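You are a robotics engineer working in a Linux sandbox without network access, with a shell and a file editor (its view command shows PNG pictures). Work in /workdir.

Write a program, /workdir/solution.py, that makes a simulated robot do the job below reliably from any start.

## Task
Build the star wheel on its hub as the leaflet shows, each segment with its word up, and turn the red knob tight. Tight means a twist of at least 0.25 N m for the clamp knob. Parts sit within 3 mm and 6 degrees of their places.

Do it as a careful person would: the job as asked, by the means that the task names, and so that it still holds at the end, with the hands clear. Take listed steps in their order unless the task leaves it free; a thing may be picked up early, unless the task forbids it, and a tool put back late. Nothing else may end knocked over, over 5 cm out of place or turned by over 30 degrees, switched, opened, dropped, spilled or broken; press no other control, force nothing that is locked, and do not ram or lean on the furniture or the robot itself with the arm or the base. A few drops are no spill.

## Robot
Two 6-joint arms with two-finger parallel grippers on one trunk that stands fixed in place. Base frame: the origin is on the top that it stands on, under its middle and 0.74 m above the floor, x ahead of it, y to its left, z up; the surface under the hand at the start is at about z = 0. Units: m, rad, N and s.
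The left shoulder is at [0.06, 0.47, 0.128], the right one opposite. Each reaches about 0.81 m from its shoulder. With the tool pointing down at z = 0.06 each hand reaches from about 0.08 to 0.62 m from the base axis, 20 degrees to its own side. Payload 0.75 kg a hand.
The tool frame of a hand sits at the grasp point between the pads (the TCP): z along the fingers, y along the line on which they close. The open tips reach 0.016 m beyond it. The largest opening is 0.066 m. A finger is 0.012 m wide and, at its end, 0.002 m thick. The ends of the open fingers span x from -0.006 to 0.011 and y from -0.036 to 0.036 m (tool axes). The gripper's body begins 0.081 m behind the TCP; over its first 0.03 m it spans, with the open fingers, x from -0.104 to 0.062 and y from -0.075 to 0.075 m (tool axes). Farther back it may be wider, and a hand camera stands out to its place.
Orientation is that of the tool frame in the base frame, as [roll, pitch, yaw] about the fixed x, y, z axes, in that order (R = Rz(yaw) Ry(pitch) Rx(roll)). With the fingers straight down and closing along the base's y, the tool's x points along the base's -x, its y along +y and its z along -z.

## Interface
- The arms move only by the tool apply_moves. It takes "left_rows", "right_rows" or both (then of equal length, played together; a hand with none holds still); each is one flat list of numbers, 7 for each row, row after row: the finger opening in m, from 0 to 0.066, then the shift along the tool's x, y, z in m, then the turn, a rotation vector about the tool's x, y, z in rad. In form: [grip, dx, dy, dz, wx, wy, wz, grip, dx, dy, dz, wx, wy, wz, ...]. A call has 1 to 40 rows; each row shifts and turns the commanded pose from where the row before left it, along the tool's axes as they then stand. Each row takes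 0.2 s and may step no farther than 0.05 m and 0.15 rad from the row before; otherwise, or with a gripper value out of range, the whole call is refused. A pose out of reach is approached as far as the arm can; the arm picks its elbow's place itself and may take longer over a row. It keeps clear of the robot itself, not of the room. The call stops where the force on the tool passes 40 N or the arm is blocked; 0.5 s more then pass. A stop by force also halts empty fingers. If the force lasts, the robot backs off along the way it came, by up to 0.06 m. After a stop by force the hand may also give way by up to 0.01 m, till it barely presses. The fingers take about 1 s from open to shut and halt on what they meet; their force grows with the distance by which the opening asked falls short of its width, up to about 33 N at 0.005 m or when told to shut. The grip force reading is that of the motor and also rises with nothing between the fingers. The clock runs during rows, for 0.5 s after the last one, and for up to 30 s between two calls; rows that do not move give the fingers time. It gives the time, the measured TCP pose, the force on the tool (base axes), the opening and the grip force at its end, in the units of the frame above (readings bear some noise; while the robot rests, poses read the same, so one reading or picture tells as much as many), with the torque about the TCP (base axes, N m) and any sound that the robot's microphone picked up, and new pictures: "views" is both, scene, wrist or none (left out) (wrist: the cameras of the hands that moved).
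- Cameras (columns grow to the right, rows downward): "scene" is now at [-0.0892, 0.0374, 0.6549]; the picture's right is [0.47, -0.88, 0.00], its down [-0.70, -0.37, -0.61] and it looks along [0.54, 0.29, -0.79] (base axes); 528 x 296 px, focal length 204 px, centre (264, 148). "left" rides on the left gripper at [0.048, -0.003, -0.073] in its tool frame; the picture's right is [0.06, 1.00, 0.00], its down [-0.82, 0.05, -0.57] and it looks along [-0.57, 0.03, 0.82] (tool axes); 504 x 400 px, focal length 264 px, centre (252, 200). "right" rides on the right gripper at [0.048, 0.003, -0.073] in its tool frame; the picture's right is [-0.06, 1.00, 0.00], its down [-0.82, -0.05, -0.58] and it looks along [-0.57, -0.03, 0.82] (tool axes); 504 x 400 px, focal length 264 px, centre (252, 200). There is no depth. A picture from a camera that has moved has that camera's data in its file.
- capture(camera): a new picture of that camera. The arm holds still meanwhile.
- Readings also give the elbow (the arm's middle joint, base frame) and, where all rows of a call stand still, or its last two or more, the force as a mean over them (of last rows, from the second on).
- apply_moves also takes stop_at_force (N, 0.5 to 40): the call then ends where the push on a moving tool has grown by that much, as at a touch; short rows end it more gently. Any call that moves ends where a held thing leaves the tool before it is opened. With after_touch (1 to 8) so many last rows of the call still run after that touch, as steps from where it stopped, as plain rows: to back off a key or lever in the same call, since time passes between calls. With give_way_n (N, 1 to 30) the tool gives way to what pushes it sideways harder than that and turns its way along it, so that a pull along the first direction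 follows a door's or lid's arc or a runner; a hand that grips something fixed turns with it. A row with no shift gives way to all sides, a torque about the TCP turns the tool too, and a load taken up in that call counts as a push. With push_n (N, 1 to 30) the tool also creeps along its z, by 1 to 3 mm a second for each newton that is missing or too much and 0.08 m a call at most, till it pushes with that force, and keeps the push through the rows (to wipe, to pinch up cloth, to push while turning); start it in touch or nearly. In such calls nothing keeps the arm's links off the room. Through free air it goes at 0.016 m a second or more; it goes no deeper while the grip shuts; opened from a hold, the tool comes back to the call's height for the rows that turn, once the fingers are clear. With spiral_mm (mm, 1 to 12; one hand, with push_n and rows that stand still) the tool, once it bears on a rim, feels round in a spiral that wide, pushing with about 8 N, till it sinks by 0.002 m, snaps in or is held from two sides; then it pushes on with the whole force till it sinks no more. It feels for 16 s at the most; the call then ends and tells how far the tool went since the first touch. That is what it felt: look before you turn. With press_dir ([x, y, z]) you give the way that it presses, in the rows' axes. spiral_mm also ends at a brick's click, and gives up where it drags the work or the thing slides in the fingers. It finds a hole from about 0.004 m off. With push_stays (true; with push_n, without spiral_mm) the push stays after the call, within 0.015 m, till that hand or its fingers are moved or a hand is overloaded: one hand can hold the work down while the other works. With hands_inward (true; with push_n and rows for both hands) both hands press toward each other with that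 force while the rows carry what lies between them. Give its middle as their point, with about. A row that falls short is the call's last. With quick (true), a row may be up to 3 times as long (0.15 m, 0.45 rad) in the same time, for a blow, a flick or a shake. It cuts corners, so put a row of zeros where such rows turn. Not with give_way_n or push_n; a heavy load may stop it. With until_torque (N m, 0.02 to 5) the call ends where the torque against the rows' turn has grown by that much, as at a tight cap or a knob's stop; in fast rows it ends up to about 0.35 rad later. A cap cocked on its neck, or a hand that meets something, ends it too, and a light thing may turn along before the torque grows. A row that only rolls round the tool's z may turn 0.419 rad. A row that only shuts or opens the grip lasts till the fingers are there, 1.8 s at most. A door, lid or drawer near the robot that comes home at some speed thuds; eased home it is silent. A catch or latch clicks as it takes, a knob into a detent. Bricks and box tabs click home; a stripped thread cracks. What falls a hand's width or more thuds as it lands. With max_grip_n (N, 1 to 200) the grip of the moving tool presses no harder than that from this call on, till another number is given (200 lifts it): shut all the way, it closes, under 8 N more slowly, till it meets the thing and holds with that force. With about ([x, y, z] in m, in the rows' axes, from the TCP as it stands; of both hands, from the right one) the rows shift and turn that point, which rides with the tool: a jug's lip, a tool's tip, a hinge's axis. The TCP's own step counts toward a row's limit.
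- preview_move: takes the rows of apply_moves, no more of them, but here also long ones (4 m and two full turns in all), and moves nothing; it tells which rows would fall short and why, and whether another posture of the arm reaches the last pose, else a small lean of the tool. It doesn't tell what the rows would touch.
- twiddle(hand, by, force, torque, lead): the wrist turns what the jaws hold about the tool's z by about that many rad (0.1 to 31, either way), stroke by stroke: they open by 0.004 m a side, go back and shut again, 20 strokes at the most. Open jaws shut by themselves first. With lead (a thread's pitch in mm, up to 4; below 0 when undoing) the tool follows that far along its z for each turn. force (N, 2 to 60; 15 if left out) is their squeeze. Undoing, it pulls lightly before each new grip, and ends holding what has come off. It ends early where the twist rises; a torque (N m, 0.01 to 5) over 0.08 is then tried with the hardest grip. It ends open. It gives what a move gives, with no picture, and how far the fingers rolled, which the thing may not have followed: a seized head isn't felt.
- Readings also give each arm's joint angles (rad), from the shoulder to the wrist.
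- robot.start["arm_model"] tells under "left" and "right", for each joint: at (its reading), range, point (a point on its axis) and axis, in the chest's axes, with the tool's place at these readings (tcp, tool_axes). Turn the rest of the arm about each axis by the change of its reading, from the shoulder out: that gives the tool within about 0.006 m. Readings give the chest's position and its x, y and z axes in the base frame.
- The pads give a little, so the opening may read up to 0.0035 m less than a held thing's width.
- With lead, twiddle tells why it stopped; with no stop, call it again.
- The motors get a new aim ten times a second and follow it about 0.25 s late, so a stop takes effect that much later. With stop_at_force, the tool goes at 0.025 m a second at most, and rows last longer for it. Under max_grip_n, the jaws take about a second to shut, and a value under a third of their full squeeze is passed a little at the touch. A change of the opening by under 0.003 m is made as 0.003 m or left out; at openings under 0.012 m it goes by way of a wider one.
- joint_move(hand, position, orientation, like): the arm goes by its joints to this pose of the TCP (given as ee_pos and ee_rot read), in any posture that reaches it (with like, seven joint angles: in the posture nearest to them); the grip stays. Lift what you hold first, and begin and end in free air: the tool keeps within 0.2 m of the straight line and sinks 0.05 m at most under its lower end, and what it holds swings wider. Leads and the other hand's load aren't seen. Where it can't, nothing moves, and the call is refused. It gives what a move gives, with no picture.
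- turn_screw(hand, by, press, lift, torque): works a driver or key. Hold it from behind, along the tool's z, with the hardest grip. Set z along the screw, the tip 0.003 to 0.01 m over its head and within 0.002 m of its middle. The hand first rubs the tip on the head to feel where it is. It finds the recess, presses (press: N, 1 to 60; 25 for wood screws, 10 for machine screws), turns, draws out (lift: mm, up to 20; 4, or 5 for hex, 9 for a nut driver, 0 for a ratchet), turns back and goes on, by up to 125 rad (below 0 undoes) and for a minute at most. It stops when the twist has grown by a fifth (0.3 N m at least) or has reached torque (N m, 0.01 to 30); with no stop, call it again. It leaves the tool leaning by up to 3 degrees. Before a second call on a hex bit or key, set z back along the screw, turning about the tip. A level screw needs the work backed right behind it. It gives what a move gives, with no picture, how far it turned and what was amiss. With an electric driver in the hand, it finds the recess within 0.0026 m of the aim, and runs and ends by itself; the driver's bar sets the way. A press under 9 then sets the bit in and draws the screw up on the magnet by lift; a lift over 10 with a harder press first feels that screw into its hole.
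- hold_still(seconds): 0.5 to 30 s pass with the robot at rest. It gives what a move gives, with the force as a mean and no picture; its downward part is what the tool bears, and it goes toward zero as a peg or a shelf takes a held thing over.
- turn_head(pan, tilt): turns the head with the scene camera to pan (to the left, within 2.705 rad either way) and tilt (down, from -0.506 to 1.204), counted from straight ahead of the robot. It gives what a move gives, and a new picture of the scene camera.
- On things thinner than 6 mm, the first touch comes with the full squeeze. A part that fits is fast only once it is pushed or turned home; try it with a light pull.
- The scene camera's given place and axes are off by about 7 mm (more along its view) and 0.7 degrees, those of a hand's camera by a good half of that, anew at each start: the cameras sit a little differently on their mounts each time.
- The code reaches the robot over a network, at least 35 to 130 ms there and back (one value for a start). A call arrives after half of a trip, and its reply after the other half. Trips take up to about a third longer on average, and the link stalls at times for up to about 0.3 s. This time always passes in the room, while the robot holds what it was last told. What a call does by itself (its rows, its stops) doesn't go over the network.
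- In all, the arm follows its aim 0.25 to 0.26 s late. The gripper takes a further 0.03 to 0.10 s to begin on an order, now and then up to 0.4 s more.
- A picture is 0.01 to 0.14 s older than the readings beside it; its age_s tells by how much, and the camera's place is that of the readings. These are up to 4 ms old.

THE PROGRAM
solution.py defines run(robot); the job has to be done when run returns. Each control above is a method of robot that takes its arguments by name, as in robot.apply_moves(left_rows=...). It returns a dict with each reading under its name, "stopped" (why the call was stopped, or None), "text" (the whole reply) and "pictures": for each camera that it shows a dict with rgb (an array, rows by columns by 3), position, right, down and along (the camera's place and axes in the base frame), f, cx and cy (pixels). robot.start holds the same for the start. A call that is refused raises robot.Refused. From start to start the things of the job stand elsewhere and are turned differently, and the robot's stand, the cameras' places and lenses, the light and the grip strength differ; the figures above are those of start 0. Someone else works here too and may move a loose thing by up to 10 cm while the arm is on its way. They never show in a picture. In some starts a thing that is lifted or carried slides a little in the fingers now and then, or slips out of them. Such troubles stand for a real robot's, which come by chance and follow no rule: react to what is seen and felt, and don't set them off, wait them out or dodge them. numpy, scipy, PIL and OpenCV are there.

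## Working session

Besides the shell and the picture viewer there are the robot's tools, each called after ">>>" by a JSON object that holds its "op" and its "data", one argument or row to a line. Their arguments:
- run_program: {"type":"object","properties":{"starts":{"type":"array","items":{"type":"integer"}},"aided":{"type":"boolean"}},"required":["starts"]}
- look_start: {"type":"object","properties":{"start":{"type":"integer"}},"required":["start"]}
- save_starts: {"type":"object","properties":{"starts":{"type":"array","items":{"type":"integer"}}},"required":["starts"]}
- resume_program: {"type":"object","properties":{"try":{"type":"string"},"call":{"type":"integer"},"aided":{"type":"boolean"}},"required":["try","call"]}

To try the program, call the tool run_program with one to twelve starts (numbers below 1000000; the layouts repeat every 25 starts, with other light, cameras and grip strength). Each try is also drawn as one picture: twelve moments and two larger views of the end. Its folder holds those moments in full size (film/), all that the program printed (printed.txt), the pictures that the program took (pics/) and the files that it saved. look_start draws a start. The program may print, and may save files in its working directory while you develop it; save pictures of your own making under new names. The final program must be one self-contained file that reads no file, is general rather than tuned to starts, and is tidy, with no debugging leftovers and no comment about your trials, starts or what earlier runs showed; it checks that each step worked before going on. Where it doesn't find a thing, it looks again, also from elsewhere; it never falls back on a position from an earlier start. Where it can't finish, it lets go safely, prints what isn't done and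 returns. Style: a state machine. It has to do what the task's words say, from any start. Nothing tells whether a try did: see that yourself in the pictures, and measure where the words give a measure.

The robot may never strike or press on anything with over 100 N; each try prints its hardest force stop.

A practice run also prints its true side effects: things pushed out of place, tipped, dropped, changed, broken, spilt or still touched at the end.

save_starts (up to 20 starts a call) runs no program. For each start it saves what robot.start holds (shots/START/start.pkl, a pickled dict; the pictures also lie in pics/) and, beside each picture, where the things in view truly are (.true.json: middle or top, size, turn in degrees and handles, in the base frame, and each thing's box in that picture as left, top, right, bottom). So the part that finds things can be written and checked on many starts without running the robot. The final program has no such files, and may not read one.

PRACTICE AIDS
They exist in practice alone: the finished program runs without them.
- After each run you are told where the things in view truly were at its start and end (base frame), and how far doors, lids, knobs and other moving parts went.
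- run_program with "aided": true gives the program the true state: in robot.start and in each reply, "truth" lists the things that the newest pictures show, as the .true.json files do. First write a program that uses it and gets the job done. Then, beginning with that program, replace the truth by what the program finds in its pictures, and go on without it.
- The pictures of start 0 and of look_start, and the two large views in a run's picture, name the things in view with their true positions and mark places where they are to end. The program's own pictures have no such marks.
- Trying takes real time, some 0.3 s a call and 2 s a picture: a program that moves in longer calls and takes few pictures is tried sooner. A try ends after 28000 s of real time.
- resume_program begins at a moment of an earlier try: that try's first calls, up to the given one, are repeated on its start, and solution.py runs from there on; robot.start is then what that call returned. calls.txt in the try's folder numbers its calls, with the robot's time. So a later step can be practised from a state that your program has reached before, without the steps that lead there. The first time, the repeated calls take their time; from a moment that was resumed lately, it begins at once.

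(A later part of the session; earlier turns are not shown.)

View /workdir/view/a.png

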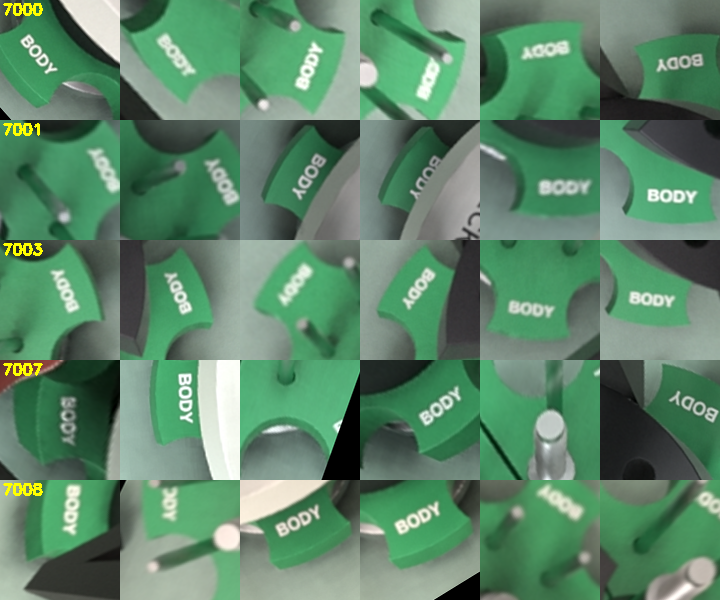

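>>> {"op": "run_program", "data": {
  "starts": [7012,7013,7014,7015,7016,7017,7018,7019,7020,7021,7022,7023]
}}

```text
start 7012: the program ran to its end; ended at 836 s after 645 calls; force stops 0; side effects: none; picture: runs/041_start7012/film.png
truly, at the start (base frame, m): star wheel hub middle [0.402, 0.174, 0.046], turned 21.0 degrees; green star segment middle [0.216, 0.472, 0.007], turned -70.0 degrees; spacer block middle [0.22, 0.241, 0.014], turned 64.0 degrees; white star segment middle [0.238, -0.006, 0.006], turned -66.0 degrees; green star segment middle [0.365, 0.478, 0.007], turned -118.0 degrees; spacer block middle [0.272, 0.136, 0.014], turned -59.0 degrees; white star segment middle [0.369, -0.033, 0.006], turned -98.0 degrees; green star segment middle [0.499, 0.463, 0.007], turned -84.0 degrees; spacer block middle [0.3, 0.338, 0.014], turned -174.0 degrees; white star segment middle [0.517, 0.002, 0.006], turned 92.0 degrees; clamp knob middle [0.442, 0.327, 0.018], turned -72.0 degrees; solenoid coil middle [0.396, -0.268, 0.015], turned -90.0 degrees; valve island leaflet middle [0.666, -0.452, 0.133], turned -90.0 degrees; blue valve middle [0.292, -0.268, 0.013], turned -90.0 degrees; fittings block middle [0.432, -0.698, 0.01], turned -90.0 degrees; pressure gauge middle [0.46, -0.733, 0.039], turned -90.0 degrees
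truly, at the end (base frame, m): star wheel hub middle [0.399, 0.177, 0.046], turned 24.0 degrees; green star segment middle [0.416, 0.139, 0.029], turned 24.0 degrees; white star segment middle [0.415, 0.139, 0.07], turned 24.0 degrees; white star segment middle [0.358, 0.181, 0.07], turned -96.0 degrees; green star segment middle [0.358, 0.181, 0.029], turned -96.0 degrees; white star segment middle [0.423, 0.209, 0.07], turned 144.0 degrees; clamp knob middle [0.399, 0.177, 0.094], turned -84.0 degrees; solenoid coil middle [0.396, -0.268, 0.015], turned -90.0 degrees; valve island leaflet middle [0.666, -0.452, 0.133], turned -90.0 degrees; blue valve middle [0.292, -0.268, 0.013], turned -90.0 degrees; fittings block middle [0.432, -0.698, 0.01], turned -90.0 degrees; pressure gauge middle [0.46, -0.733, 0.039], turned -90.0 degrees; solenoid coil middle [0.396, -0.208, 0.015], turned -90.0 degrees; red valve middle [0.292, -0.208, 0.013], turned -90.0 degrees; solenoid coil middle [0.396, -0.148, 0.015], turned -90.0 degrees; green valve middle [0.292, -0.148, 0.013], turned -90.0 degrees
The green segment is no longer where it was.
The star wheel is built and its knob is tight (0.41 N m).

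start 7013: the program ran to its end; ended at 773 s after 550 calls; force stops 0; side effects: none; picture: runs/041_start7013/film.png
truly, at the start (base frame, m): star wheel hub middle [0.319, 0.331, 0.046], turned 31.0 degrees; green star segment middle [0.317, 0.532, 0.007], turned -173.0 degrees; spacer block middle [0.416, 0.082, 0.014], turned 160.0 degrees; white star segment middle [0.237, 0.119, 0.006], turned -105.0 degrees; green star segment middle [0.151, 0.28, 0.007], turned -111.0 degrees; spacer block middle [0.199, 0.433, 0.014], turned 125.0 degrees; white star segment middle [0.274, -0.025, 0.006], turned 9.0 degrees; green star segment middle [0.471, 0.559, 0.007], turned -21.0 degrees; spacer block middle [0.511, 0.231, 0.014], turned 70.0 degrees; white star segment middle [0.508, 0.108, 0.006], turned -83.0 degrees; clamp knob middle [0.484, 0.384, 0.018], turned 39.0 degrees; fittings block middle [0.432, -0.648, 0.01], turned -90.0 degrees; pressure gauge middle [0.46, -0.683, 0.039], turned -90.0 degrees; valve island leaflet middle [0.666, -0.402, 0.133], turned -90.0 degrees; solenoid coil middle [0.396, -0.218, 0.015], turned -90.0 degrees; blue valve middle [0.292, -0.218, 0.013], turned -90.0 degrees
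truly, at the end (base frame, m): star wheel hub middle [0.319, 0.329, 0.046], turned 31.0 degrees; white star segment middle [0.278, 0.328, 0.07], turned -88.0 degrees; green star segment middle [0.278, 0.328, 0.029], turned -89.0 degrees; white star segment middle [0.34, 0.294, 0.07], turned 32.0 degrees; green star segment middle [0.34, 0.293, 0.029], turned 31.0 degrees; white star segment middle [0.339, 0.365, 0.07], turned 152.0 degrees; clamp knob middle [0.319, 0.329, 0.094], turned 45.0 degrees; fittings block middle [0.432, -0.648, 0.01], turned -90.0 degrees; pressure gauge middle [0.46, -0.683, 0.039], turned -90.0 degrees; valve island leaflet middle [0.666, -0.402, 0.133], turned -90.0 degrees; solenoid coil middle [0.396, -0.218, 0.015], turned -90.0 degrees; blue valve middle [0.292, -0.218, 0.013], turned -90.0 degrees; solenoid coil middle [0.396, -0.158, 0.015], turned -90.0 degrees; red valve middle [0.292, -0.158, 0.013], turned -90.0 degrees; solenoid coil middle [0.396, -0.098, 0.015], turned -90.0 degrees; green valve middle [0.292, -0.098, 0.013], turned -90.0 degrees
The star wheel is built and its knob is tight (0.42 N m).

start 7014: the program ran to its end; ended at 801 s after 602 calls; force stops 0; side effects: none; picture: runs/041_start7014/film.png
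truly, at the start (base frame, m): star wheel hub middle [0.39, 0.244, 0.046], turned -98.0 degrees; green star segment middle [0.21, 0.228, 0.007], turned -135.0 degrees; spacer block middle [0.21, 0.408, 0.014], turned -175.0 degrees; white star segment middle [0.253, 0.048, 0.006], turned -136.0 degrees; green star segment middle [0.379, 0.397, 0.007], turned -174.0 degrees; spacer block middle [0.265, 0.529, 0.014], turned 93.0 degrees; white star segment middle [0.397, -0.043, 0.006], turned -99.0 degrees; green star segment middle [0.528, 0.516, 0.007], turned 22.0 degrees; spacer block middle [0.531, 0.293, 0.014], turned 97.0 degrees; white star segment middle [0.505, -0.067, 0.006], turned -90.0 degrees; clamp knob middle [0.506, 0.171, 0.018], turned 97.0 degrees; solenoid coil middle [0.396, -0.268, 0.015], turned -90.0 degrees; valve island leaflet middle [0.666, -0.452, 0.133], turned -90.0 degrees; blue valve middle [0.292, -0.268, 0.013], turned -90.0 degrees; fittings block middle [0.432, -0.698, 0.01], turned -90.0 degrees; pressure gauge middle [0.46, -0.733, 0.039], turned -90.0 degrees
truly, at the end (base frame, m): star wheel hub middle [0.388, 0.244, 0.046], turned -94.0 degrees; green star segment middle [0.346, 0.247, 0.029], turned -94.0 degrees; white star segment middle [0.347, 0.246, 0.07], turned -93.0 degrees; green star segment middle [0.41, 0.278, 0.029], turned 146.0 degrees; white star segment middle [0.406, 0.207, 0.07], turned 27.0 degrees; green star segment middle [0.406, 0.207, 0.029], turned 26.0 degrees; white star segment middle [0.41, 0.278, 0.07], turned 146.0 degrees; clamp knob middle [0.388, 0.244, 0.094], turned 98.0 degrees; solenoid coil middle [0.396, -0.268, 0.015], turned -90.0 degrees; valve island leaflet middle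 [0.666, -0.452, 0.133], turned -90.0 degrees; blue valve middle [0.292, -0.268, 0.013], turned -90.0 degrees; fittings block middle [0.432, -0.698, 0.01], turned -90.0 degrees; pressure gauge middle [0.46, -0.733, 0.039], turned -90.0 degrees; solenoid coil middle [0.396, -0.208, 0.015], turned -90.0 degrees; red valve middle [0.292, -0.208, 0.013], turned -90.0 degrees; solenoid coil middle [0.396, -0.148, 0.015], turned -90.0 degrees
The star wheel is built and its knob is tight (0.40 N m).

start 7015: the program ran to its end; ended at 766 s after 590 calls; force stops 0; side effects: none; picture: runs/041_start7015/film.png
truly, at the start (base frame, m): star wheel hub middle [0.393, 0.185, 0.046], turned -111.0 degrees; green star segment middle [0.285, 0.493, 0.007], turned -9.0 degrees; spacer block middle [0.169, 0.208, 0.014], turned -37.0 degrees; white star segment middle [0.136, 0.076, 0.006], turned 164.0 degrees; green star segment middle [0.379, 0.356, 0.007], turned 151.0 degrees; spacer block middle [0.277, 0.241, 0.014], turned -170.0 degrees; white star segment middle [0.341, 0.023, 0.006], turned -98.0 degrees; green star segment middle [0.508, 0.474, 0.007], turned -89.0 degrees; spacer block middle [0.51, 0.263, 0.014], turned -37.0 degrees; white star segment middle [0.472, 0.009, 0.006], turned -110.0 degrees; clamp knob middle [0.515, 0.157, 0.018], turned -121.0 degrees; solenoid coil middle [0.396, -0.268, 0.015], turned -90.0 degrees; valve island leaflet middle [0.666, -0.452, 0.133], turned -90.0 degrees; blue valve middle [0.292, -0.268, 0.013], turned -90.0 degrees; fittings block middle [0.432, -0.698, 0.01], turned -90.0 degrees; pressure gauge middle [0.46, -0.733, 0.039], turned -90.0 degrees
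truly, at the end (base frame, m): star wheel hub middle [0.395, 0.185, 0.046], turned -110.0 degrees; green star segment middle [0.403, 0.146, 0.029], turned 10.0 degrees; white star segment middle [0.356, 0.2, 0.07], turned -110.0 degrees; white star segment middle [0.403, 0.145, 0.07], turned 11.0 degrees; green star segment middle [0.356, 0.2, 0.029], turned -109.0 degrees; white star segment middle [0.426, 0.212, 0.07], turned 130.0 degrees; clamp knob middle [0.395, 0.185, 0.094], turned -158.0 degrees; solenoid coil middle [0.396, -0.268, 0.015], turned -90.0 degrees; valve island leaflet middle [0.666, -0.452, 0.133], turned -90.0 degrees; blue valve middle [0.292, -0.268, 0.013], turned -90.0 degrees; fittings block middle [0.432, -0.698, 0.01], turned -90.0 degrees; pressure gauge middle [0.46, -0.733, 0.039], turned -90.0 degrees; solenoid coil middle [0.396, -0.208, 0.015], turned -90.0 degrees; red valve middle [0.292, -0.208, 0.013], turned -90.0 degrees; solenoid coil middle [0.396, -0.148, 0.015], turned -90.0 degrees; green valve middle [0.292, -0.148, 0.013], turned -90.0 degrees
The star wheel is built and its knob is tight (0.44 N m).

start 7016: the program ran to its end; ended at 793 s after 597 calls; force stops 0; side effects: none; picture: runs/041_start7016/film.png
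truly, at the start (base frame, m): star wheel hub middle [0.315, 0.173, 0.046], turned -72.0 degrees; green star segment middle [0.225, 0.426, 0.007], turned 129.0 degrees; spacer block middle [0.509, 0.195, 0.014], turned -112.0 degrees; white star segment middle [0.261, 0.009, 0.006], turned -140.0 degrees; green star segment middle [0.371, 0.396, 0.007], turned -103.0 degrees; spacer block middle [0.424, 0.284, 0.014], turned 13.0 degrees; white star segment middle [0.392, 0.015, 0.006], turned -93.0 degrees; green star segment middle [0.489, 0.401, 0.007], turned -115.0 degrees; spacer block middle [0.195, 0.299, 0.014], turned 5.0 degrees; white star segment middle [0.507, 0.071, 0.006], turned -87.0 degrees; clamp knob middle [0.174, 0.148, 0.018], turned 6.0 degrees; solenoid coil middle [0.396, -0.268, 0.015], turned -90.0 degrees; valve island leaflet middle [0.666, -0.452, 0.133], turned -90.0 degrees; blue valve middle [0.292, -0.268, 0.013], turned -90.0 degrees; fittings block middle [0.432, -0.698, 0.01], turned -90.0 degrees; pressure gauge middle [0.46, -0.733, 0.039], turned -90.0 degrees
truly, at the end (base frame, m): star wheel hub middle [0.314, 0.174, 0.046], turned -71.0 degrees; white star segment middle [0.275, 0.161, 0.07], turned -71.0 degrees; white star segment middle [0.321, 0.214, 0.07], turned 170.0 degrees; green star segment middle [0.275, 0.16, 0.029], turned -71.0 degrees; white star segment middle [0.344, 0.147, 0.07], turned 49.0 degrees; clamp knob middle [0.314, 0.174, 0.094], turned 1.0 degrees; solenoid coil middle [0.396, -0.268, 0.015], turned -90.0 degrees; valve island leaflet middle [0.666, -0.452, 0.133], turned -90.0 degrees; blue valve middle [0.292, -0.268, 0.013], turned -90.0 degrees; fittings block middle [0.432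, -0.698, 0.01], turned -90.0 degrees; pressure gauge middle [0.46, -0.733, 0.039], turned -90.0 degrees; solenoid coil middle [0.396, -0.208, 0.015], turned -90.0 degrees; red valve middle [0.292, -0.208, 0.013], turned -90.0 degrees; solenoid coil middle [0.396, -0.148, 0.015], turned -90.0 degrees; green valve middle [0.292, -0.148, 0.013], turned -90.0 degrees
The green segment is no longer where it was.
The star wheel is built and its knob is tight (0.42 N m).

start 7017: the program ran to its end; ended at 840 s after 607 calls; force stops 0; side effects: none; picture: runs/041_start7017/film.png
truly, at the start (base frame, m): star wheel hub middle [0.389, 0.198, 0.046], turned -81.0 degrees; green star segment middle [0.282, 0.483, 0.007], turned 92.0 degrees; spacer block middle [0.274, 0.275, 0.014], turned 65.0 degrees; white star segment middle [0.246, 0.085, 0.006], turned 83.0 degrees; green star segment middle [0.379, 0.379, 0.007], turned 93.0 degrees; spacer block middle [0.129, 0.233, 0.014], turned -58.0 degrees; white star segment middle [0.354, 0.005, 0.006], turned -106.0 degrees; green star segment middle [0.499, 0.373, 0.007], turned -109.0 degrees; spacer block middle [0.26, 0.374, 0.014], turned 10.0 degrees; white star segment middle [0.507, -0.02, 0.006], turned -104.0 degrees; clamp knob middle [0.506, 0.215, 0.018], turned -53.0 degrees; solenoid coil middle [0.396, -0.268, 0.015], turned -90.0 degrees; valve island leaflet middle [0.666, -0.452, 0.133], turned -90.0 degrees; blue valve middle [0.292, -0.268, 0.013], turned -90.0 degrees; fittings block middle [0.432, -0.698, 0.01], turned -90.0 degrees; pressure gauge middle [0.46, -0.733, 0.039], turned -90.0 degrees
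truly, at the end (base frame, m): star wheel hub middle [0.388, 0.199, 0.046], turned -75.0 degrees; white star segment middle [0.399, 0.239, 0.07], turned 164.0 degrees; green star segment middle [0.399, 0.238, 0.029], turned 165.0 degrees; white star segment middle [0.349, 0.188, 0.07], turned -75.0 degrees; green star segment middle [0.348, 0.188, 0.029], turned -76.0 degrees; white star segment middle [0.417, 0.17, 0.07], turned 44.0 degrees; clamp knob middle [0.388, 0.199, 0.094], turned -64.0 degrees; solenoid coil middle [0.396, -0.268, 0.015], turned -90.0 degrees; valve island leaflet middle [0.666, -0.452, 0.133], turned -90.0 degrees; blue valve middle [0.292, -0.268, 0.013], turned -90.0 degrees; fittings block middle [0.432, -0.698, 0.01], turned -90.0 degrees; pressure gauge middle [0.46, -0.733, 0.039], turned -90.0 degrees; solenoid coil middle [0.396, -0.208, 0.015], turned -90.0 degrees; red valve middle [0.292, -0.208, 0.013], turned -90.0 degrees; solenoid coil middle [0.396, -0.148, 0.015], turned -90.0 degrees; green valve middle [0.292, -0.148, 0.013], turned -90.0 degrees
The green segment is no longer where it was.
The star wheel is built and its knob is tight (0.40 N m).

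start 7018: the program ran to its end; ended at 766 s after 583 calls; force stops 0; side effects: none; picture: runs/041_start7018/film.png
truly, at the start (base frame, m): star wheel hub middle [0.395, 0.175, 0.046], turned -30.0 degrees; green star segment middle [0.225, 0.466, 0.007], turned -68.0 degrees; spacer block middle [0.353, 0.307, 0.014], turned -46.0 degrees; white star segment middle [0.199, 0.041, 0.006], turned -1.0 degrees; green star segment middle [0.353, 0.434, 0.007], turned -97.0 degrees; spacer block middle [0.176, 0.34, 0.014], turned -77.0 degrees; white star segment middle [0.33, -0.019, 0.006], turned -84.0 degrees; green star segment middle [0.456, 0.445, 0.007], turned -87.0 degrees; spacer block middle [0.432, 0.296, 0.014], turned -72.0 degrees; white star segment middle [0.48, -0.023, 0.006], turned -96.0 degrees; clamp knob middle [0.23, 0.141, 0.018], turned 21.0 degrees; solenoid coil middle [0.396, -0.268, 0.015], turned -90.0 degrees; valve island leaflet middle [0.666, -0.452, 0.133], turned -90.0 degrees; blue valve middle [0.292, -0.268, 0.013], turned -90.0 degrees; fittings block middle [0.432, -0.698, 0.01], turned -90.0 degrees; pressure gauge middle [0.46, -0.733, 0.039], turned -90.0 degrees
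truly, at the end (base frame, m): star wheel hub middle [0.396, 0.174, 0.046], turned -26.0 degrees; white star segment middle [0.378, 0.137, 0.07], turned -26.0 degrees; green star segment middle [0.378, 0.137, 0.029], turned -26.0 degrees; white star segment middle [0.373, 0.208, 0.07], turned -147.0 degrees; green star segment middle [0.373, 0.208, 0.029], turned -146.0 degrees; white star segment middle [0.437, 0.177, 0.07], turned 93.0 degrees; clamp knob middle [0.396, 0.174, 0.094], turned 44.0 degrees; solenoid coil middle [0.396, -0.268, 0.015], turned -90.0 degrees; valve island leaflet middle [0.666, -0.452, 0.133], turned -90.0 degrees; blue valve middle [0.292, -0.268, 0.013], turned -90.0 degrees; fittings block middle [0.432, -0.698, 0.01], turned -90.0 degrees; pressure gauge middle [0.46, -0.733, 0.039], turned -90.0 degrees; solenoid coil middle [0.396, -0.208, 0.015], turned -90.0 degrees; red valve middle [0.292, -0.208, 0.013], turned -90.0 degrees; solenoid coil middle [0.396, -0.148, 0.015], turned -90.0 degrees; green valve middle [0.292, -0.148, 0.013], turned -90.0 degrees
The star wheel is built and its knob is tight (0.52 N m).

start 7019: the program ran to its end; ended at 847 s after 625 calls; force stops 0; side effects: none; picture: runs/041_start7019/film.png
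truly, at the start (base frame, m): star wheel hub middle [0.377, 0.222, 0.046], turned -90.0 degrees; green star segment middle [0.209, 0.396, 0.007], turned 1.0 degrees; spacer block middle [0.169, 0.156, 0.014], turned 98.0 degrees; white star segment middle [0.144, 0.03, 0.006], turned -103.0 degrees; green star segment middle [0.376, 0.397, 0.007], turned -104.0 degrees; spacer block middle [0.252, 0.129, 0.014], turned 71.0 degrees; white star segment middle [0.31, -0.011, 0.006], turned -69.0 degrees; green star segment middle [0.475, 0.408, 0.007], turned -89.0 degrees; spacer block middle [0.482, 0.283, 0.014], turned 172.0 degrees; white star segment middle [0.442, 0.021, 0.006], turned -97.0 degrees; clamp knob middle [0.474, 0.154, 0.018], turned 3.0 degrees; solenoid coil middle [0.396, -0.268, 0.015], turned -90.0 degrees; valve island leaflet middle [0.666, -0.452, 0.133], turned -90.0 degrees; blue valve middle [0.292, -0.268, 0.013], turned -90.0 degrees; fittings block middle [0.432, -0.698, 0.01], turned -90.0 degrees; pressure gauge middle [0.46, -0.733, 0.039], turned -90.0 degrees
truly, at the end (base frame, m): star wheel hub middle [0.375, 0.227, 0.046], turned -85.0 degrees; green star segment middle [0.398, 0.194, 0.029], turned 35.0 degrees; white star segment middle [0.334, 0.224, 0.07], turned -84.0 degrees; green star segment middle [0.334, 0.224, 0.029], turned -85.0 degrees; white star segment middle [0.398, 0.194, 0.07], turned 35.0 degrees; white star segment middle [0.392, 0.264, 0.07], turned 155.0 degrees; clamp knob middle [0.375, 0.227, 0.094], turned -13.0 degrees; solenoid coil middle [0.396, -0.268, 0.015], turned -90.0 degrees; valve island leaflet middle [0.666, -0.452, 0.133], turned -90.0 degrees; blue valve middle [0.292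, -0.268, 0.013], turned -90.0 degrees; fittings block middle [0.432, -0.698, 0.01], turned -90.0 degrees; pressure gauge middle [0.46, -0.733, 0.039], turned -90.0 degrees; solenoid coil middle [0.396, -0.208, 0.015], turned -90.0 degrees; red valve middle [0.292, -0.208, 0.013], turned -90.0 degrees; solenoid coil middle [0.396, -0.148, 0.015], turned -90.0 degrees; green valve middle [0.292, -0.148, 0.013], turned -90.0 degrees
The green segment is no longer where it was.
REACH: a place is out of reach
The star wheel is built and its knob is tight (0.42 N m).

start 7020: the program ran to its end; ended at 804 s after 628 calls; force stops 0; side effects: none; picture: runs/041_start7020/film.png
truly, at the start (base frame, m): star wheel hub middle [0.366, 0.191, 0.046], turned 149.0 degrees; green star segment middle [0.209, 0.472, 0.007], turned -52.0 degrees; spacer block middle [0.514, 0.281, 0.014], turned -67.0 degrees; white star segment middle [0.144, 0.033, 0.006], turned 172.0 degrees; green star segment middle [0.354, 0.361, 0.007], turned -91.0 degrees; spacer block middle [0.232, 0.345, 0.014], turned -149.0 degrees; white star segment middle [0.319, 0.023, 0.006], turned -95.0 degrees; green star segment middle [0.462, 0.442, 0.007], turned 94.0 degrees; spacer block middle [0.246, 0.076, 0.014], turned 94.0 degrees; white star segment middle [0.453, -0.008, 0.006], turned 151.0 degrees; clamp knob middle [0.497, 0.154, 0.018], turned 77.0 degrees; green valve middle [0.292, -0.148, 0.013], turned -90.0 degrees; solenoid coil middle [0.396, -0.148, 0.015], turned -90.0 degrees; red valve middle [0.292, -0.208, 0.013], turned -90.0 degrees; solenoid coil middle [0.396, -0.208, 0.015], turned -90.0 degrees; blue valve middle [0.292, -0.268, 0.013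], turned -90.0 degrees
truly, at the end (base frame, m): star wheel hub middle [0.367, 0.192, 0.046], turned 153.0 degrees; white star segment middle [0.326, 0.19, 0.07], turned -87.0 degrees; green star segment middle [0.326, 0.19, 0.029], turned -87.0 degrees; white star segment middle [0.389, 0.158, 0.07], turned 34.0 degrees; green star segment middle [0.389, 0.157, 0.029], turned 33.0 degrees; white star segment middle [0.385, 0.228, 0.07], turned 153.0 degrees; clamp knob middle [0.367, 0.192, 0.094], turned 45.0 degrees; blue valve middle [0.292, -0.268, 0.013], turned -90.0 degrees; solenoid coil middle [0.396, -0.268, 0.015], turned -90.0 degrees; red valve middle [0.292, -0.208, 0.013], turned -90.0 degrees; fittings block middle [0.432, -0.698, 0.01], turned -90.0 degrees; solenoid coil middle [0.396, -0.208, 0.015], turned -90.0 degrees; valve island leaflet middle [0.666, -0.452, 0.133], turned -90.0 degrees; green valve middle [0.292, -0.148, 0.013], turned -90.0 degrees; solenoid coil middle [0.396, -0.148, 0.015], turned -90.0 degrees
The star wheel is built and its knob is tight (0.42 N m).

start 7021: the program ran to its end; ended at 841 s after 632 calls; force stops 0; side effects: none; picture: runs/041_start7021/film.png
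truly, at the start (base frame, m): star wheel hub middle [0.344, 0.188, 0.046], turned -169.0 degrees; green star segment middle [0.218, 0.475, 0.007], turned 82.0 degrees; spacer block middle [0.255, 0.288, 0.014], turned 4.0 degrees; white star segment middle [0.183, 0.027, 0.006], turned 164.0 degrees; green star segment middle [0.345, 0.433, 0.007], turned -88.0 degrees; spacer block middle [0.231, 0.151, 0.014], turned -179.0 degrees; white star segment middle [0.346, -0.011, 0.006], turned -99.0 degrees; green star segment middle [0.465, 0.482, 0.007], turned -69.0 degrees; spacer block middle [0.466, 0.201, 0.014], turned 16.0 degrees; white star segment middle [0.533, -0.049, 0.006], turned -98.0 degrees; clamp knob middle [0.474, 0.293, 0.018], turned -34.0 degrees; green valve middle [0.292, -0.148, 0.013], turned -90.0 degrees; solenoid coil middle [0.396, -0.148, 0.015], turned -90.0 degrees; red valve middle [0.292, -0.208, 0.013], turned -90.0 degrees; solenoid coil middle [0.396, -0.208, 0.015], turned -90.0 degrees; blue valve middle [0.292, -0.268, 0.013], turned -90.0 degrees
truly, at the end (base frame, m): star wheel hub middle [0.342, 0.186, 0.046], turned -170.0 degrees; white star segment middle [0.335, 0.226, 0.07], turned -170.0 degrees; green star segment middle [0.311, 0.16, 0.029], turned -50.0 degrees; white star segment middle [0.31, 0.16, 0.07], turned -50.0 degrees; green star segment middle [0.335, 0.226, 0.029], turned -170.0 degrees; white star segment middle [0.38, 0.172, 0.07], turned 70.0 degrees; clamp knob middle [0.342, 0.186, 0.094], turned -98.0 degrees; blue valve middle [0.292, -0.268, 0.013], turned -90.0 degrees; solenoid coil middle [0.396, -0.268, 0.015], turned -90.0 degrees; fittings block middle [0.432, -0.698, 0.01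], turned -90.0 degrees; red valve middle [0.292, -0.208, 0.013], turned -90.0 degrees; solenoid coil middle [0.396, -0.208, 0.015], turned -90.0 degrees; valve island leaflet middle [0.666, -0.452, 0.133], turned -90.0 degrees; green valve middle [0.292, -0.148, 0.013], turned -90.0 degrees; solenoid coil middle [0.396, -0.148, 0.015], turned -90.0 degrees
GRASP: lifting ended early: stopped in row 5 (left hand): the held thing left the tool; the commanded pose is now the measured one
The star wheel is built and its knob is tight (0.44 N m).

start 7022: the program ran to its end; ended at 887 s after 648 calls; force stops 0; side effects: none; picture: runs/041_start7022/film.png
truly, at the start (base frame, m): star wheel hub middle [0.478, 0.191, 0.046], turned 23.0 degrees; green star segment middle [0.301, 0.39, 0.007], turned -86.0 degrees; spacer block middle [0.338, 0.281, 0.014], turned 162.0 degrees; white star segment middle [0.209, 0.032, 0.006], turned 19.0 degrees; green star segment middle [0.098, 0.273, 0.007], turned 71.0 degrees; spacer block middle [0.251, 0.249, 0.014], turned 71.0 degrees; white star segment middle [0.318, -0.085, 0.006], turned 0.0 degrees; green star segment middle [0.558, 0.452, 0.007], turned 85.0 degrees; spacer block middle [0.46, 0.464, 0.014], turned 50.0 degrees; white star segment middle [0.46, -0.014, 0.006], turned -61.0 degrees; clamp knob middle [0.317, 0.153, 0.018], turned -66.0 degrees; solenoid coil middle [0.396, -0.268, 0.015], turned -90.0 degrees; valve island leaflet middle [0.666, -0.452, 0.133], turned -90.0 degrees; blue valve middle [0.292, -0.268, 0.013], turned -90.0 degrees; fittings block middle [0.432, -0.698, 0.01], turned -90.0 degrees; pressure gauge middle [0.46, -0.733, 0.039], turned -90.0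 degrees
truly, at the end (base frame, m): star wheel hub middle [0.477, 0.193, 0.046], turned 25.0 degrees; green star segment middle [0.436, 0.196, 0.029], turned -95.0 degrees; white star segment middle [0.494, 0.156, 0.07], turned 26.0 degrees; white star segment middle [0.5, 0.227, 0.07], turned 146.0 degrees; green star segment middle [0.494, 0.155, 0.029], turned 25.0 degrees; white star segment middle [0.436, 0.196, 0.07], turned -95.0 degrees; clamp knob middle [0.477, 0.193, 0.094], turned -83.0 degrees; solenoid coil middle [0.396, -0.268, 0.015], turned -90.0 degrees; valve island leaflet middle [0.666, -0.452, 0.133], turned -90.0 degrees; blue valve middle [0.292, -0.268, 0.013], turned -90.0 degrees; fittings block middle [0.432, -0.698, 0.01], turned -90.0 degrees; pressure gauge middle [0.46, -0.733, 0.039], turned -90.0 degrees; solenoid coil middle [0.396, -0.208, 0.015], turned -90.0 degrees; red valve middle [0.292, -0.208, 0.013], turned -90.0 degrees; solenoid coil middle [0.396, -0.148, 0.015], turned -90.0 degrees; green valve middle [0.292, -0.148, 0.013], turned -90.0 degrees
The spacer is no longer where it was.
GRASP: the fingers didn't close on the part
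INSERT: a move ended early: stopped in row 7 (left hand): the held thing left the tool; the commanded pose is now the measured one
The star wheel is built and its knob is tight (0.41 N m).

start 7023: the program ran to its end; ended at 935 s after 690 calls; force stops 0; side effects: none; picture: runs/041_start7023/film.png
truly, at the start (base frame, m): star wheel hub middle [0.324, 0.168, 0.046], turned 85.0 degrees; green star segment middle [0.245, 0.445, 0.007], turned 79.0 degrees; spacer block middle [0.111, 0.269, 0.014], turned 49.0 degrees; white star segment middle [0.197, 0.105, 0.006], turned -90.0 degrees; green star segment middle [0.379, 0.442, 0.007], turned -79.0 degrees; spacer block middle [0.197, 0.268, 0.014], turned -31.0 degrees; white star segment middle [0.354, 0.002, 0.006], turned -95.0 degrees; green star segment middle [0.49, 0.37, 0.007], turned -90.0 degrees; spacer block middle [0.517, 0.165, 0.014], turned -13.0 degrees; white star segment middle [0.464, 0.017, 0.006], turned -100.0 degrees; clamp knob middle [0.357, 0.282, 0.018], turned 33.0 degrees; solenoid coil middle [0.396, -0.268, 0.015], turned -90.0 degrees; valve island leaflet middle [0.666, -0.452, 0.133], turned -90.0 degrees; fittings block middle [0.432, -0.698, 0.01], turned -90.0 degrees; blue valve middle [0.292, -0.268, 0.013], turned -90.0 degrees; pressure gauge middle [0.46, -0.733, 0.039], turned -90.0 degrees
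truly, at the end (base frame, m): star wheel hub middle [0.326, 0.164, 0.046], turned 91.0 degrees; white star segment middle [0.306, 0.128, 0.07], turned -29.0 degrees; green star segment middle [0.306, 0.128, 0.029], turned -29.0 degrees; white star segment middle [0.305, 0.199, 0.07], turned -149.0 degrees; green star segment middle [0.305, 0.2, 0.029], turned -149.0 degrees; white star segment middle [0.366, 0.165, 0.07], turned 91.0 degrees; clamp knob middle [0.326, 0.164, 0.094], turned -17.0 degrees; solenoid coil middle [0.396, -0.268, 0.015], turned -90.0 degrees; valve island leaflet middle [0.666, -0.452, 0.133], turned -90.0 degrees; fittings block middle [0.432, -0.698, 0.01], turned -90.0 degrees; blue valve middle [0.292, -0.268, 0.013], turned -90.0 degrees; pressure gauge middle [0.46, -0.733, 0.039], turned -90.0 degrees; solenoid coil middle [0.396, -0.208, 0.015], turned -90.0 degrees; red valve middle [0.292, -0.208, 0.013], turned -90.0 degrees; solenoid coil middle [0.396, -0.148, 0.015], turned -90.0 degrees; green valve middle [0.292, -0.148, 0.013], turned -90.0 degrees
INSERT: a move ended early: stopped in row 8 (left hand): the held thing left the tool; the commanded pose is now the measured one
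The spacer is no longer where it was.
The spacer is no longer where it was.
The spacer is no longer where it was.
The spacer is no longer where it was.
The spacer is no longer where it was.
The spacer is no longer where it was.
The spacer is no longer where it was.
GRASP: lifting ended early: stopped in row 5 (left hand): the held thing left the tool; the commanded pose is now the measured one
The star wheel is built and its knob is tight (0.42 N m).
```

```bash
cd /workdir && python3 tools/teeth.py 041 7012,0.399,0.177,22 7013,0.319,0.329,31 7014,0.388,0.244,-96 7015,0.395,0.185,-110 7016,0.314,0.174,-71 7017,0.388,0.199,-78 7018,0.396,0.174,-28 7019,0.375,0.227,-87 7020,0.367,0.192,151 7021,0.342,0.186,-170 7022,0.477,0.193,24 7023,0.326,0.164,88 && cp view/a.png view/t.png && python3 tools/words.py 041 && python3 - <<'EOF'
import cv2,numpy as np
t=cv2.imread('/workdir/view/t.png');a=cv2.imread('/workdir/view/a.png')
rows=[]
for k in range(12):
    w=a[(k//2)*250:(k//2+1)*250,(k%2)*750+500:(k%2)*750+750][20:230,20:230]
    tt=cv2.resize(t[k*120:(k+1)*120],None,fx=7/8,fy=7/8,interpolation=cv2.INTER_AREA)
    tt=np.hstack([np.vstack([tt[:,j*210:j*210+105],tt[:,j*210+105:j*210+210]]) for j in range(3)])
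    rows.append(np.hstack([tt,w]))
cv2.imwrite('/workdir/view/a.png',np.vstack([np.hstack(rows[k:k+3]) for k in range(0,12,3)]))
EOF
grep -n "hold_still" runs/041_start7023/calls.txt; ls runs/041_start7023/pics | grep png | tr '\n' ' ' | sed 's/.png//g; s/_left//g'
```

```text
163:163 193.3 s hold_still
409:409 522.9 s hold_still
000 000_right 000_scene 001_scene 002_scene 004_scene 006_scene 008 011 014 016 019 022 024 027 030 032_scene 034 035_scene 038 050 052 056 076 085 087 088_scene 091 097 100 103 124 133 135 136_scene 139 145 147 151 165 173 175 176_scene 179 184 193_scene 195 197 199 203_scene 205 207 211_scene 213 215 216_scene 219 224 227 230 242 249 251 252_scene 255 258_scene 260 262 264 265_scene 268 271_scene 273 275 277 278_scene 281 286 288 291 310 317 319 323_scene 325 327 329 330_scene 333 336_scene 338 340 342 347_scene 349 351 353 354_scene 357 362 364 368 383 389 392 393_scene 396 405 407 410 427 432 434 435_scene 438 449_scene 451 453 454_scene 457 462 464 467 484 489 491 492_scene 495 503 505 508 519 524 526 527_scene 530 535 537 540 556 561 563 565 732 
```

View /workdir/view/a.png

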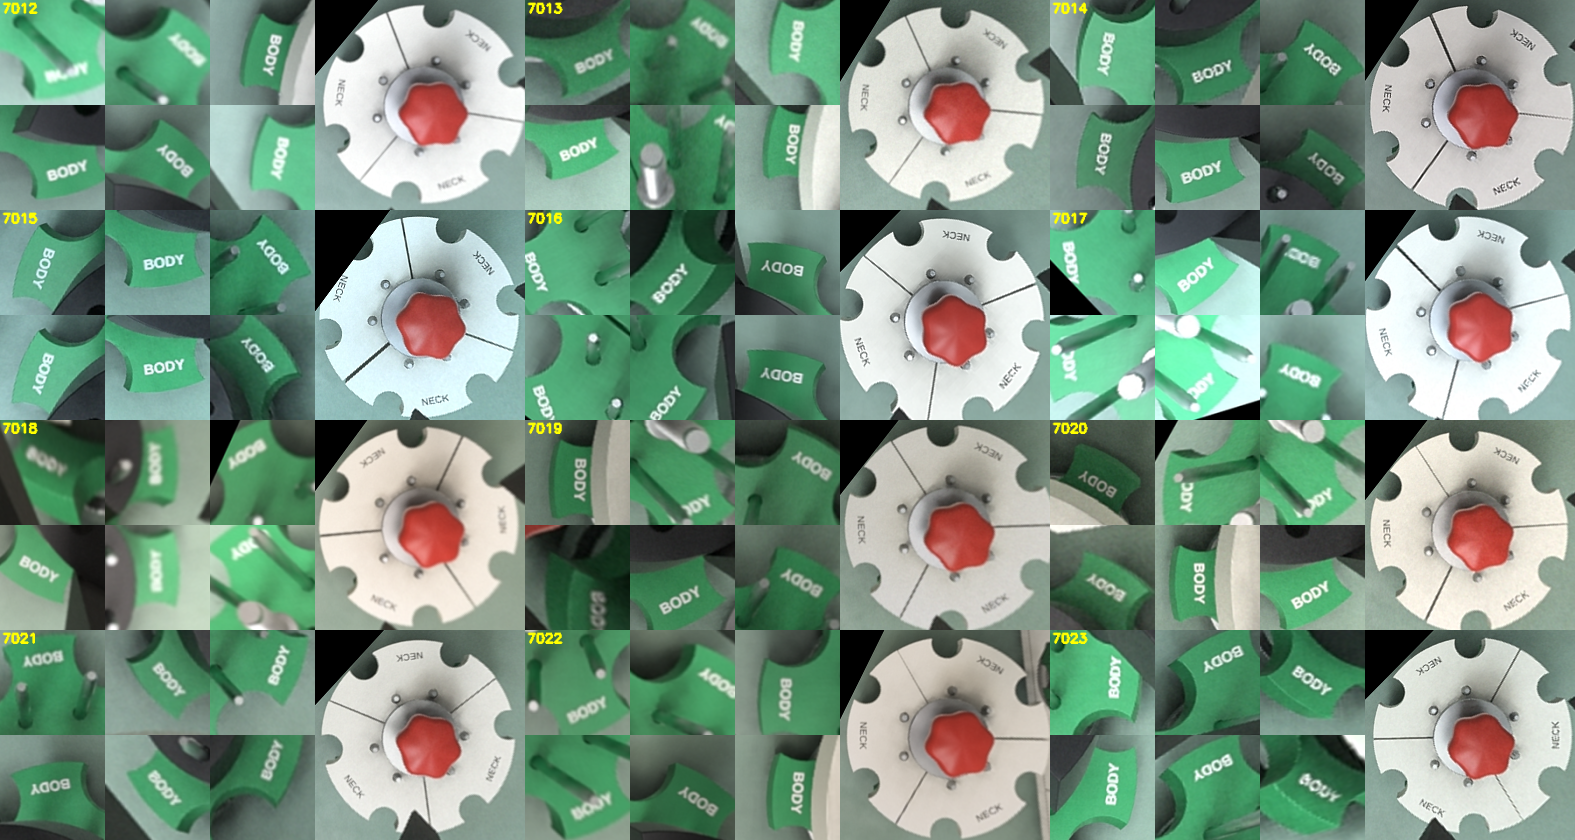

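```bash
cd /workdir && python3 - <<'EOF'
import cv2,numpy as np
d='/workdir/runs/041_start7023/pics/'
ns=[195,197,199,205,207,213,219,251,255,264,268,319,329,333,338,342]
ims=[]
for n in ns:
    i=cv2.resize(cv2.imread(d+'%03d_left.png'%n),None,fx=0.72,fy=0.72,interpolation=cv2.INTER_AREA);cv2.putText(i,str(n),(3,18),0,0.6,(0,255,255),2);ims.append(i)
cv2.imwrite('/workdir/view/a.png',np.vstack([np.hstack(ims[k:k+4]) for k in range(0,16,4)]))
EOF
```

```text
(no output)
```

View /workdir/view/a.png

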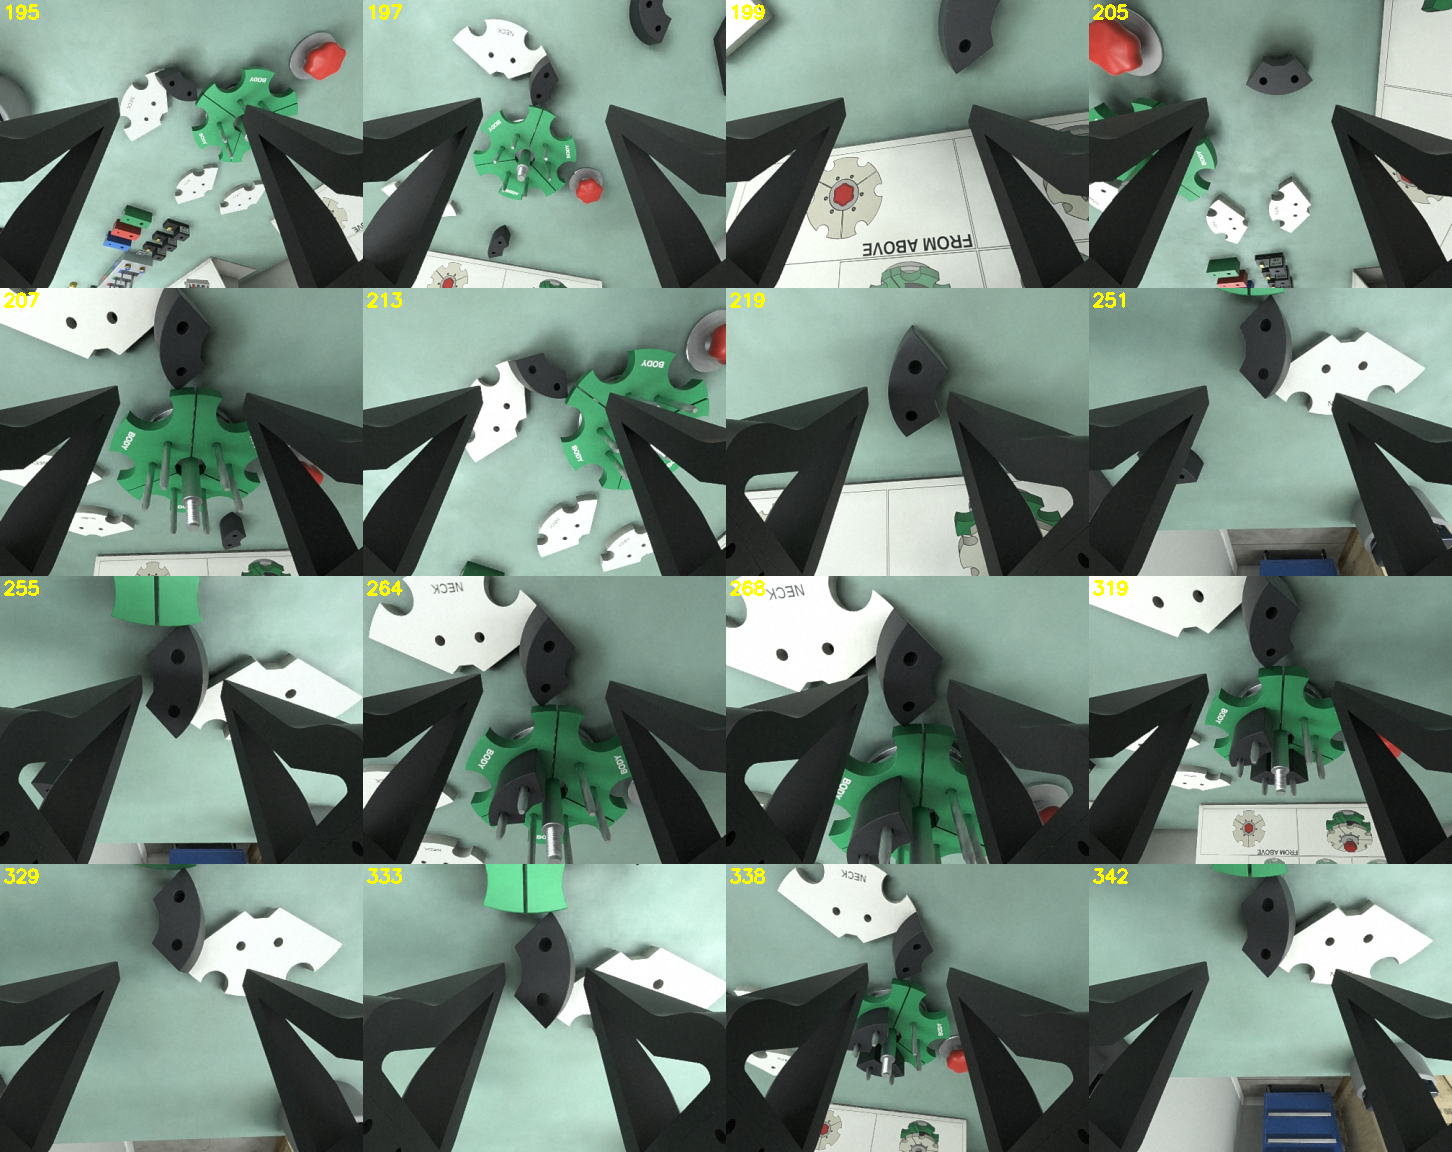

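```bash
cd /workdir && cat src/37_askew.py | sed -n 60,145p; sed -n 160,172p runs/041_start7023/calls.txt
```

```text
        return np.round(((uv + 0.5) / self.SHRINK - 0.5) * 8).astype(np.int32)

    def weigh(self, view):
        """How much each pixel speaks for the part being there."""
        shape = np.array(view.free.shape) // self.SHRINK
        height, width = shape * self.SHRINK
        rgb, free = (cv2.resize(image[:height, :width], tuple(shape[::-1]), interpolation=cv2.INTER_AREA)
                     for image in (view.rgb, view.free.astype(np.float32)))
        masks = colour_masks(rgb, Plan(view, 0.0).mat_colour)
        bodies = [(kind, T) for kind, T in self.bodies if (inverse(view.camera) @ T)[2, 3] > 0.1]
        same_colour = {self.kind} if self.kind in ("green", "knob") else set(SOLIDS) - {"green"}
        known, alike = (self.silhouette([self.cells(view, apply(T, piece)) for kind, T in bodies if kind in kinds
                                         for piece in convex_pieces(kind)], shape) for kinds in (SOLIDS, same_colour))
        weights = np.where(known, -0.6, -1.0)
        if self.kind == "knob":
            weights[~masks["mat"] & (known == 0)] = 0.3
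        colour = masks[self.COLOURS[self.kind]]
        weights[colour] = np.where(cv2.dilate(alike, np.ones((3, 3))), 0.1, 1.0)[colour]
        return (weights * (free > 0.9)).astype(np.float32)

    def scores(self, R, p):
        total = np.zeros(len(R))
        for view, weights in zip(self.views, self.weights):
            pieces = [self.cells(view, piece @ R.transpose(0, 2, 1) + p[:, None]) for piece in self.pieces]
            total += [np.vdot(self.silhouette(corners, weights.shape), weights) for corners in zip(*pieces)]
        return total

    def centres(self, xy):
        """The points near a spot at which all pictures show most of the colour."""
        steps = np.arange(-self.REACH, self.REACH, 0.008)
        points = np.array(list(itertools.product(xy[0] + steps, xy[1] + steps, np.arange(0.008, 0.125, 0.008))))
        votes = [view.lookup(cv2.GaussianBlur(weights, (0, 0), 3), self.cells(view, points) / 8)
                 for view, weights in zip(self.views, self.weights)]
        votes = np.mean(votes, 0) + np.min(votes, 0)
        return points[np.argsort(-votes)[:60]] if votes.max() > 0 else None

    def above_table(self, R, p):
        lowest = (np.vstack(self.pieces) @ R.transpose(0, 2, 1))[..., 2].min(1) + p[:, 2]
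        return p - np.minimum(lowest, 0)[:, None] * UP

    def best_of_each(self, R, p, scores, count):
        """The best poses, leaving out those that fill much the same space as a better one."""
        corners = np.vstack(self.pieces)
        corners = corners[np.linspace(0, len(corners) - 1, 24).astype(int)]
        chosen, clouds = [], np.empty((0, len(corners), 3))
        for k in np.argsort(-scores):
            cloud = corners @ R[k].T + p[k]
            if np.all(length(clouds[:, :, None] - cloud).min(2).mean(1) > self.APART):
                chosen, clouds = chosen + [k], np.vstack([clouds, cloud[None]])
            if len(chosen) == count:
                break
        return chosen

    def rough_poses(self, centres):
        """Many random poses, the better ones bettered by ever smaller random steps."""
        R = Rotation.from_quat(self.random.normal(size=(3000, 4))).as_matrix()
        p = self.above_table(R, self.random.choice(centres, len(R)))
        scores = self.scores(R, p)
        for count, size in zip(np.geomspace(100, 10, 12).astype(int), np.geomspace(0.3, 0.03, 12)):
            best = self.best_of_each(R, p, scores, count)
            steps = self.random.normal(size=(len(best), 14, 6)) * size * (np.arange(14) > 0)[:, None]
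            R = (Rotation.from_rotvec(steps[..., 3:].reshape(-1, 3)).as_matrix() @ np.repeat(R[best], 14, 0))
            p = self.above_table(R, (p[best, None] + 0.02 * steps[..., :3]).reshape(-1, 3))
            scores = self.scores(R, p)
            best = np.arange(len(best)) * 14 + scores.reshape(-1, 14).argmax(1)
            R, p, scores = R[best], p[best], scores[best]
        return [pose(turn, place) @ pose(p=-np.array(MIDDLE[self.kind])) for turn, place in zip(R, p)]

    def sharpen(self, T):
        """Fits a pose to the edges in each picture in turn.  Returns the share of them that is met, and the pose."""
        for shift, turn, reach in ((0.004, 0.12, 10), (0.002, 0.05, 7), (0.001, 0.02, 4)):
            doubt, fits = loose_spread(self.kind, shift, turn), []
            for view in self.views:
                guess = inverse(view.camera) @ T
                fits.append(view.fit([(self.kind, IDENTITY)], guess, doubt, view.from_here(self.bodies), reach))
                T = view.camera @ fits[-1].T
                doubt = np.linalg.inv(np.linalg.inv(doubt) + fits[-1].information)
                doubt += loose_spread(self.kind, 0.0007, 0.01)
        return sum(fit.hits for fit in fits) / (sum(fit.count for fit in fits) + 10), T

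    def locate(self, xy):
        centres = self.centres(xy)
        if centres is None:
            return None
        share, T = max((self.sharpen(T) for T in self.rough_poses(centres)), key=lambda found: found[0])
        return T if share > 0.7 else None
160 186.3 s apply_moves
161 186.3 s capture
162 191.8 s apply_moves
163 193.3 s hold_still
164 194.1 s apply_moves
165 195.2 s apply_moves
166 196.0 s apply_moves
167 197.3 s apply_moves
168 200.5 s apply_moves
169 200.6 s capture
170 203.5 s apply_moves
171 203.6 s capture
172 207.2 s apply_moves
```

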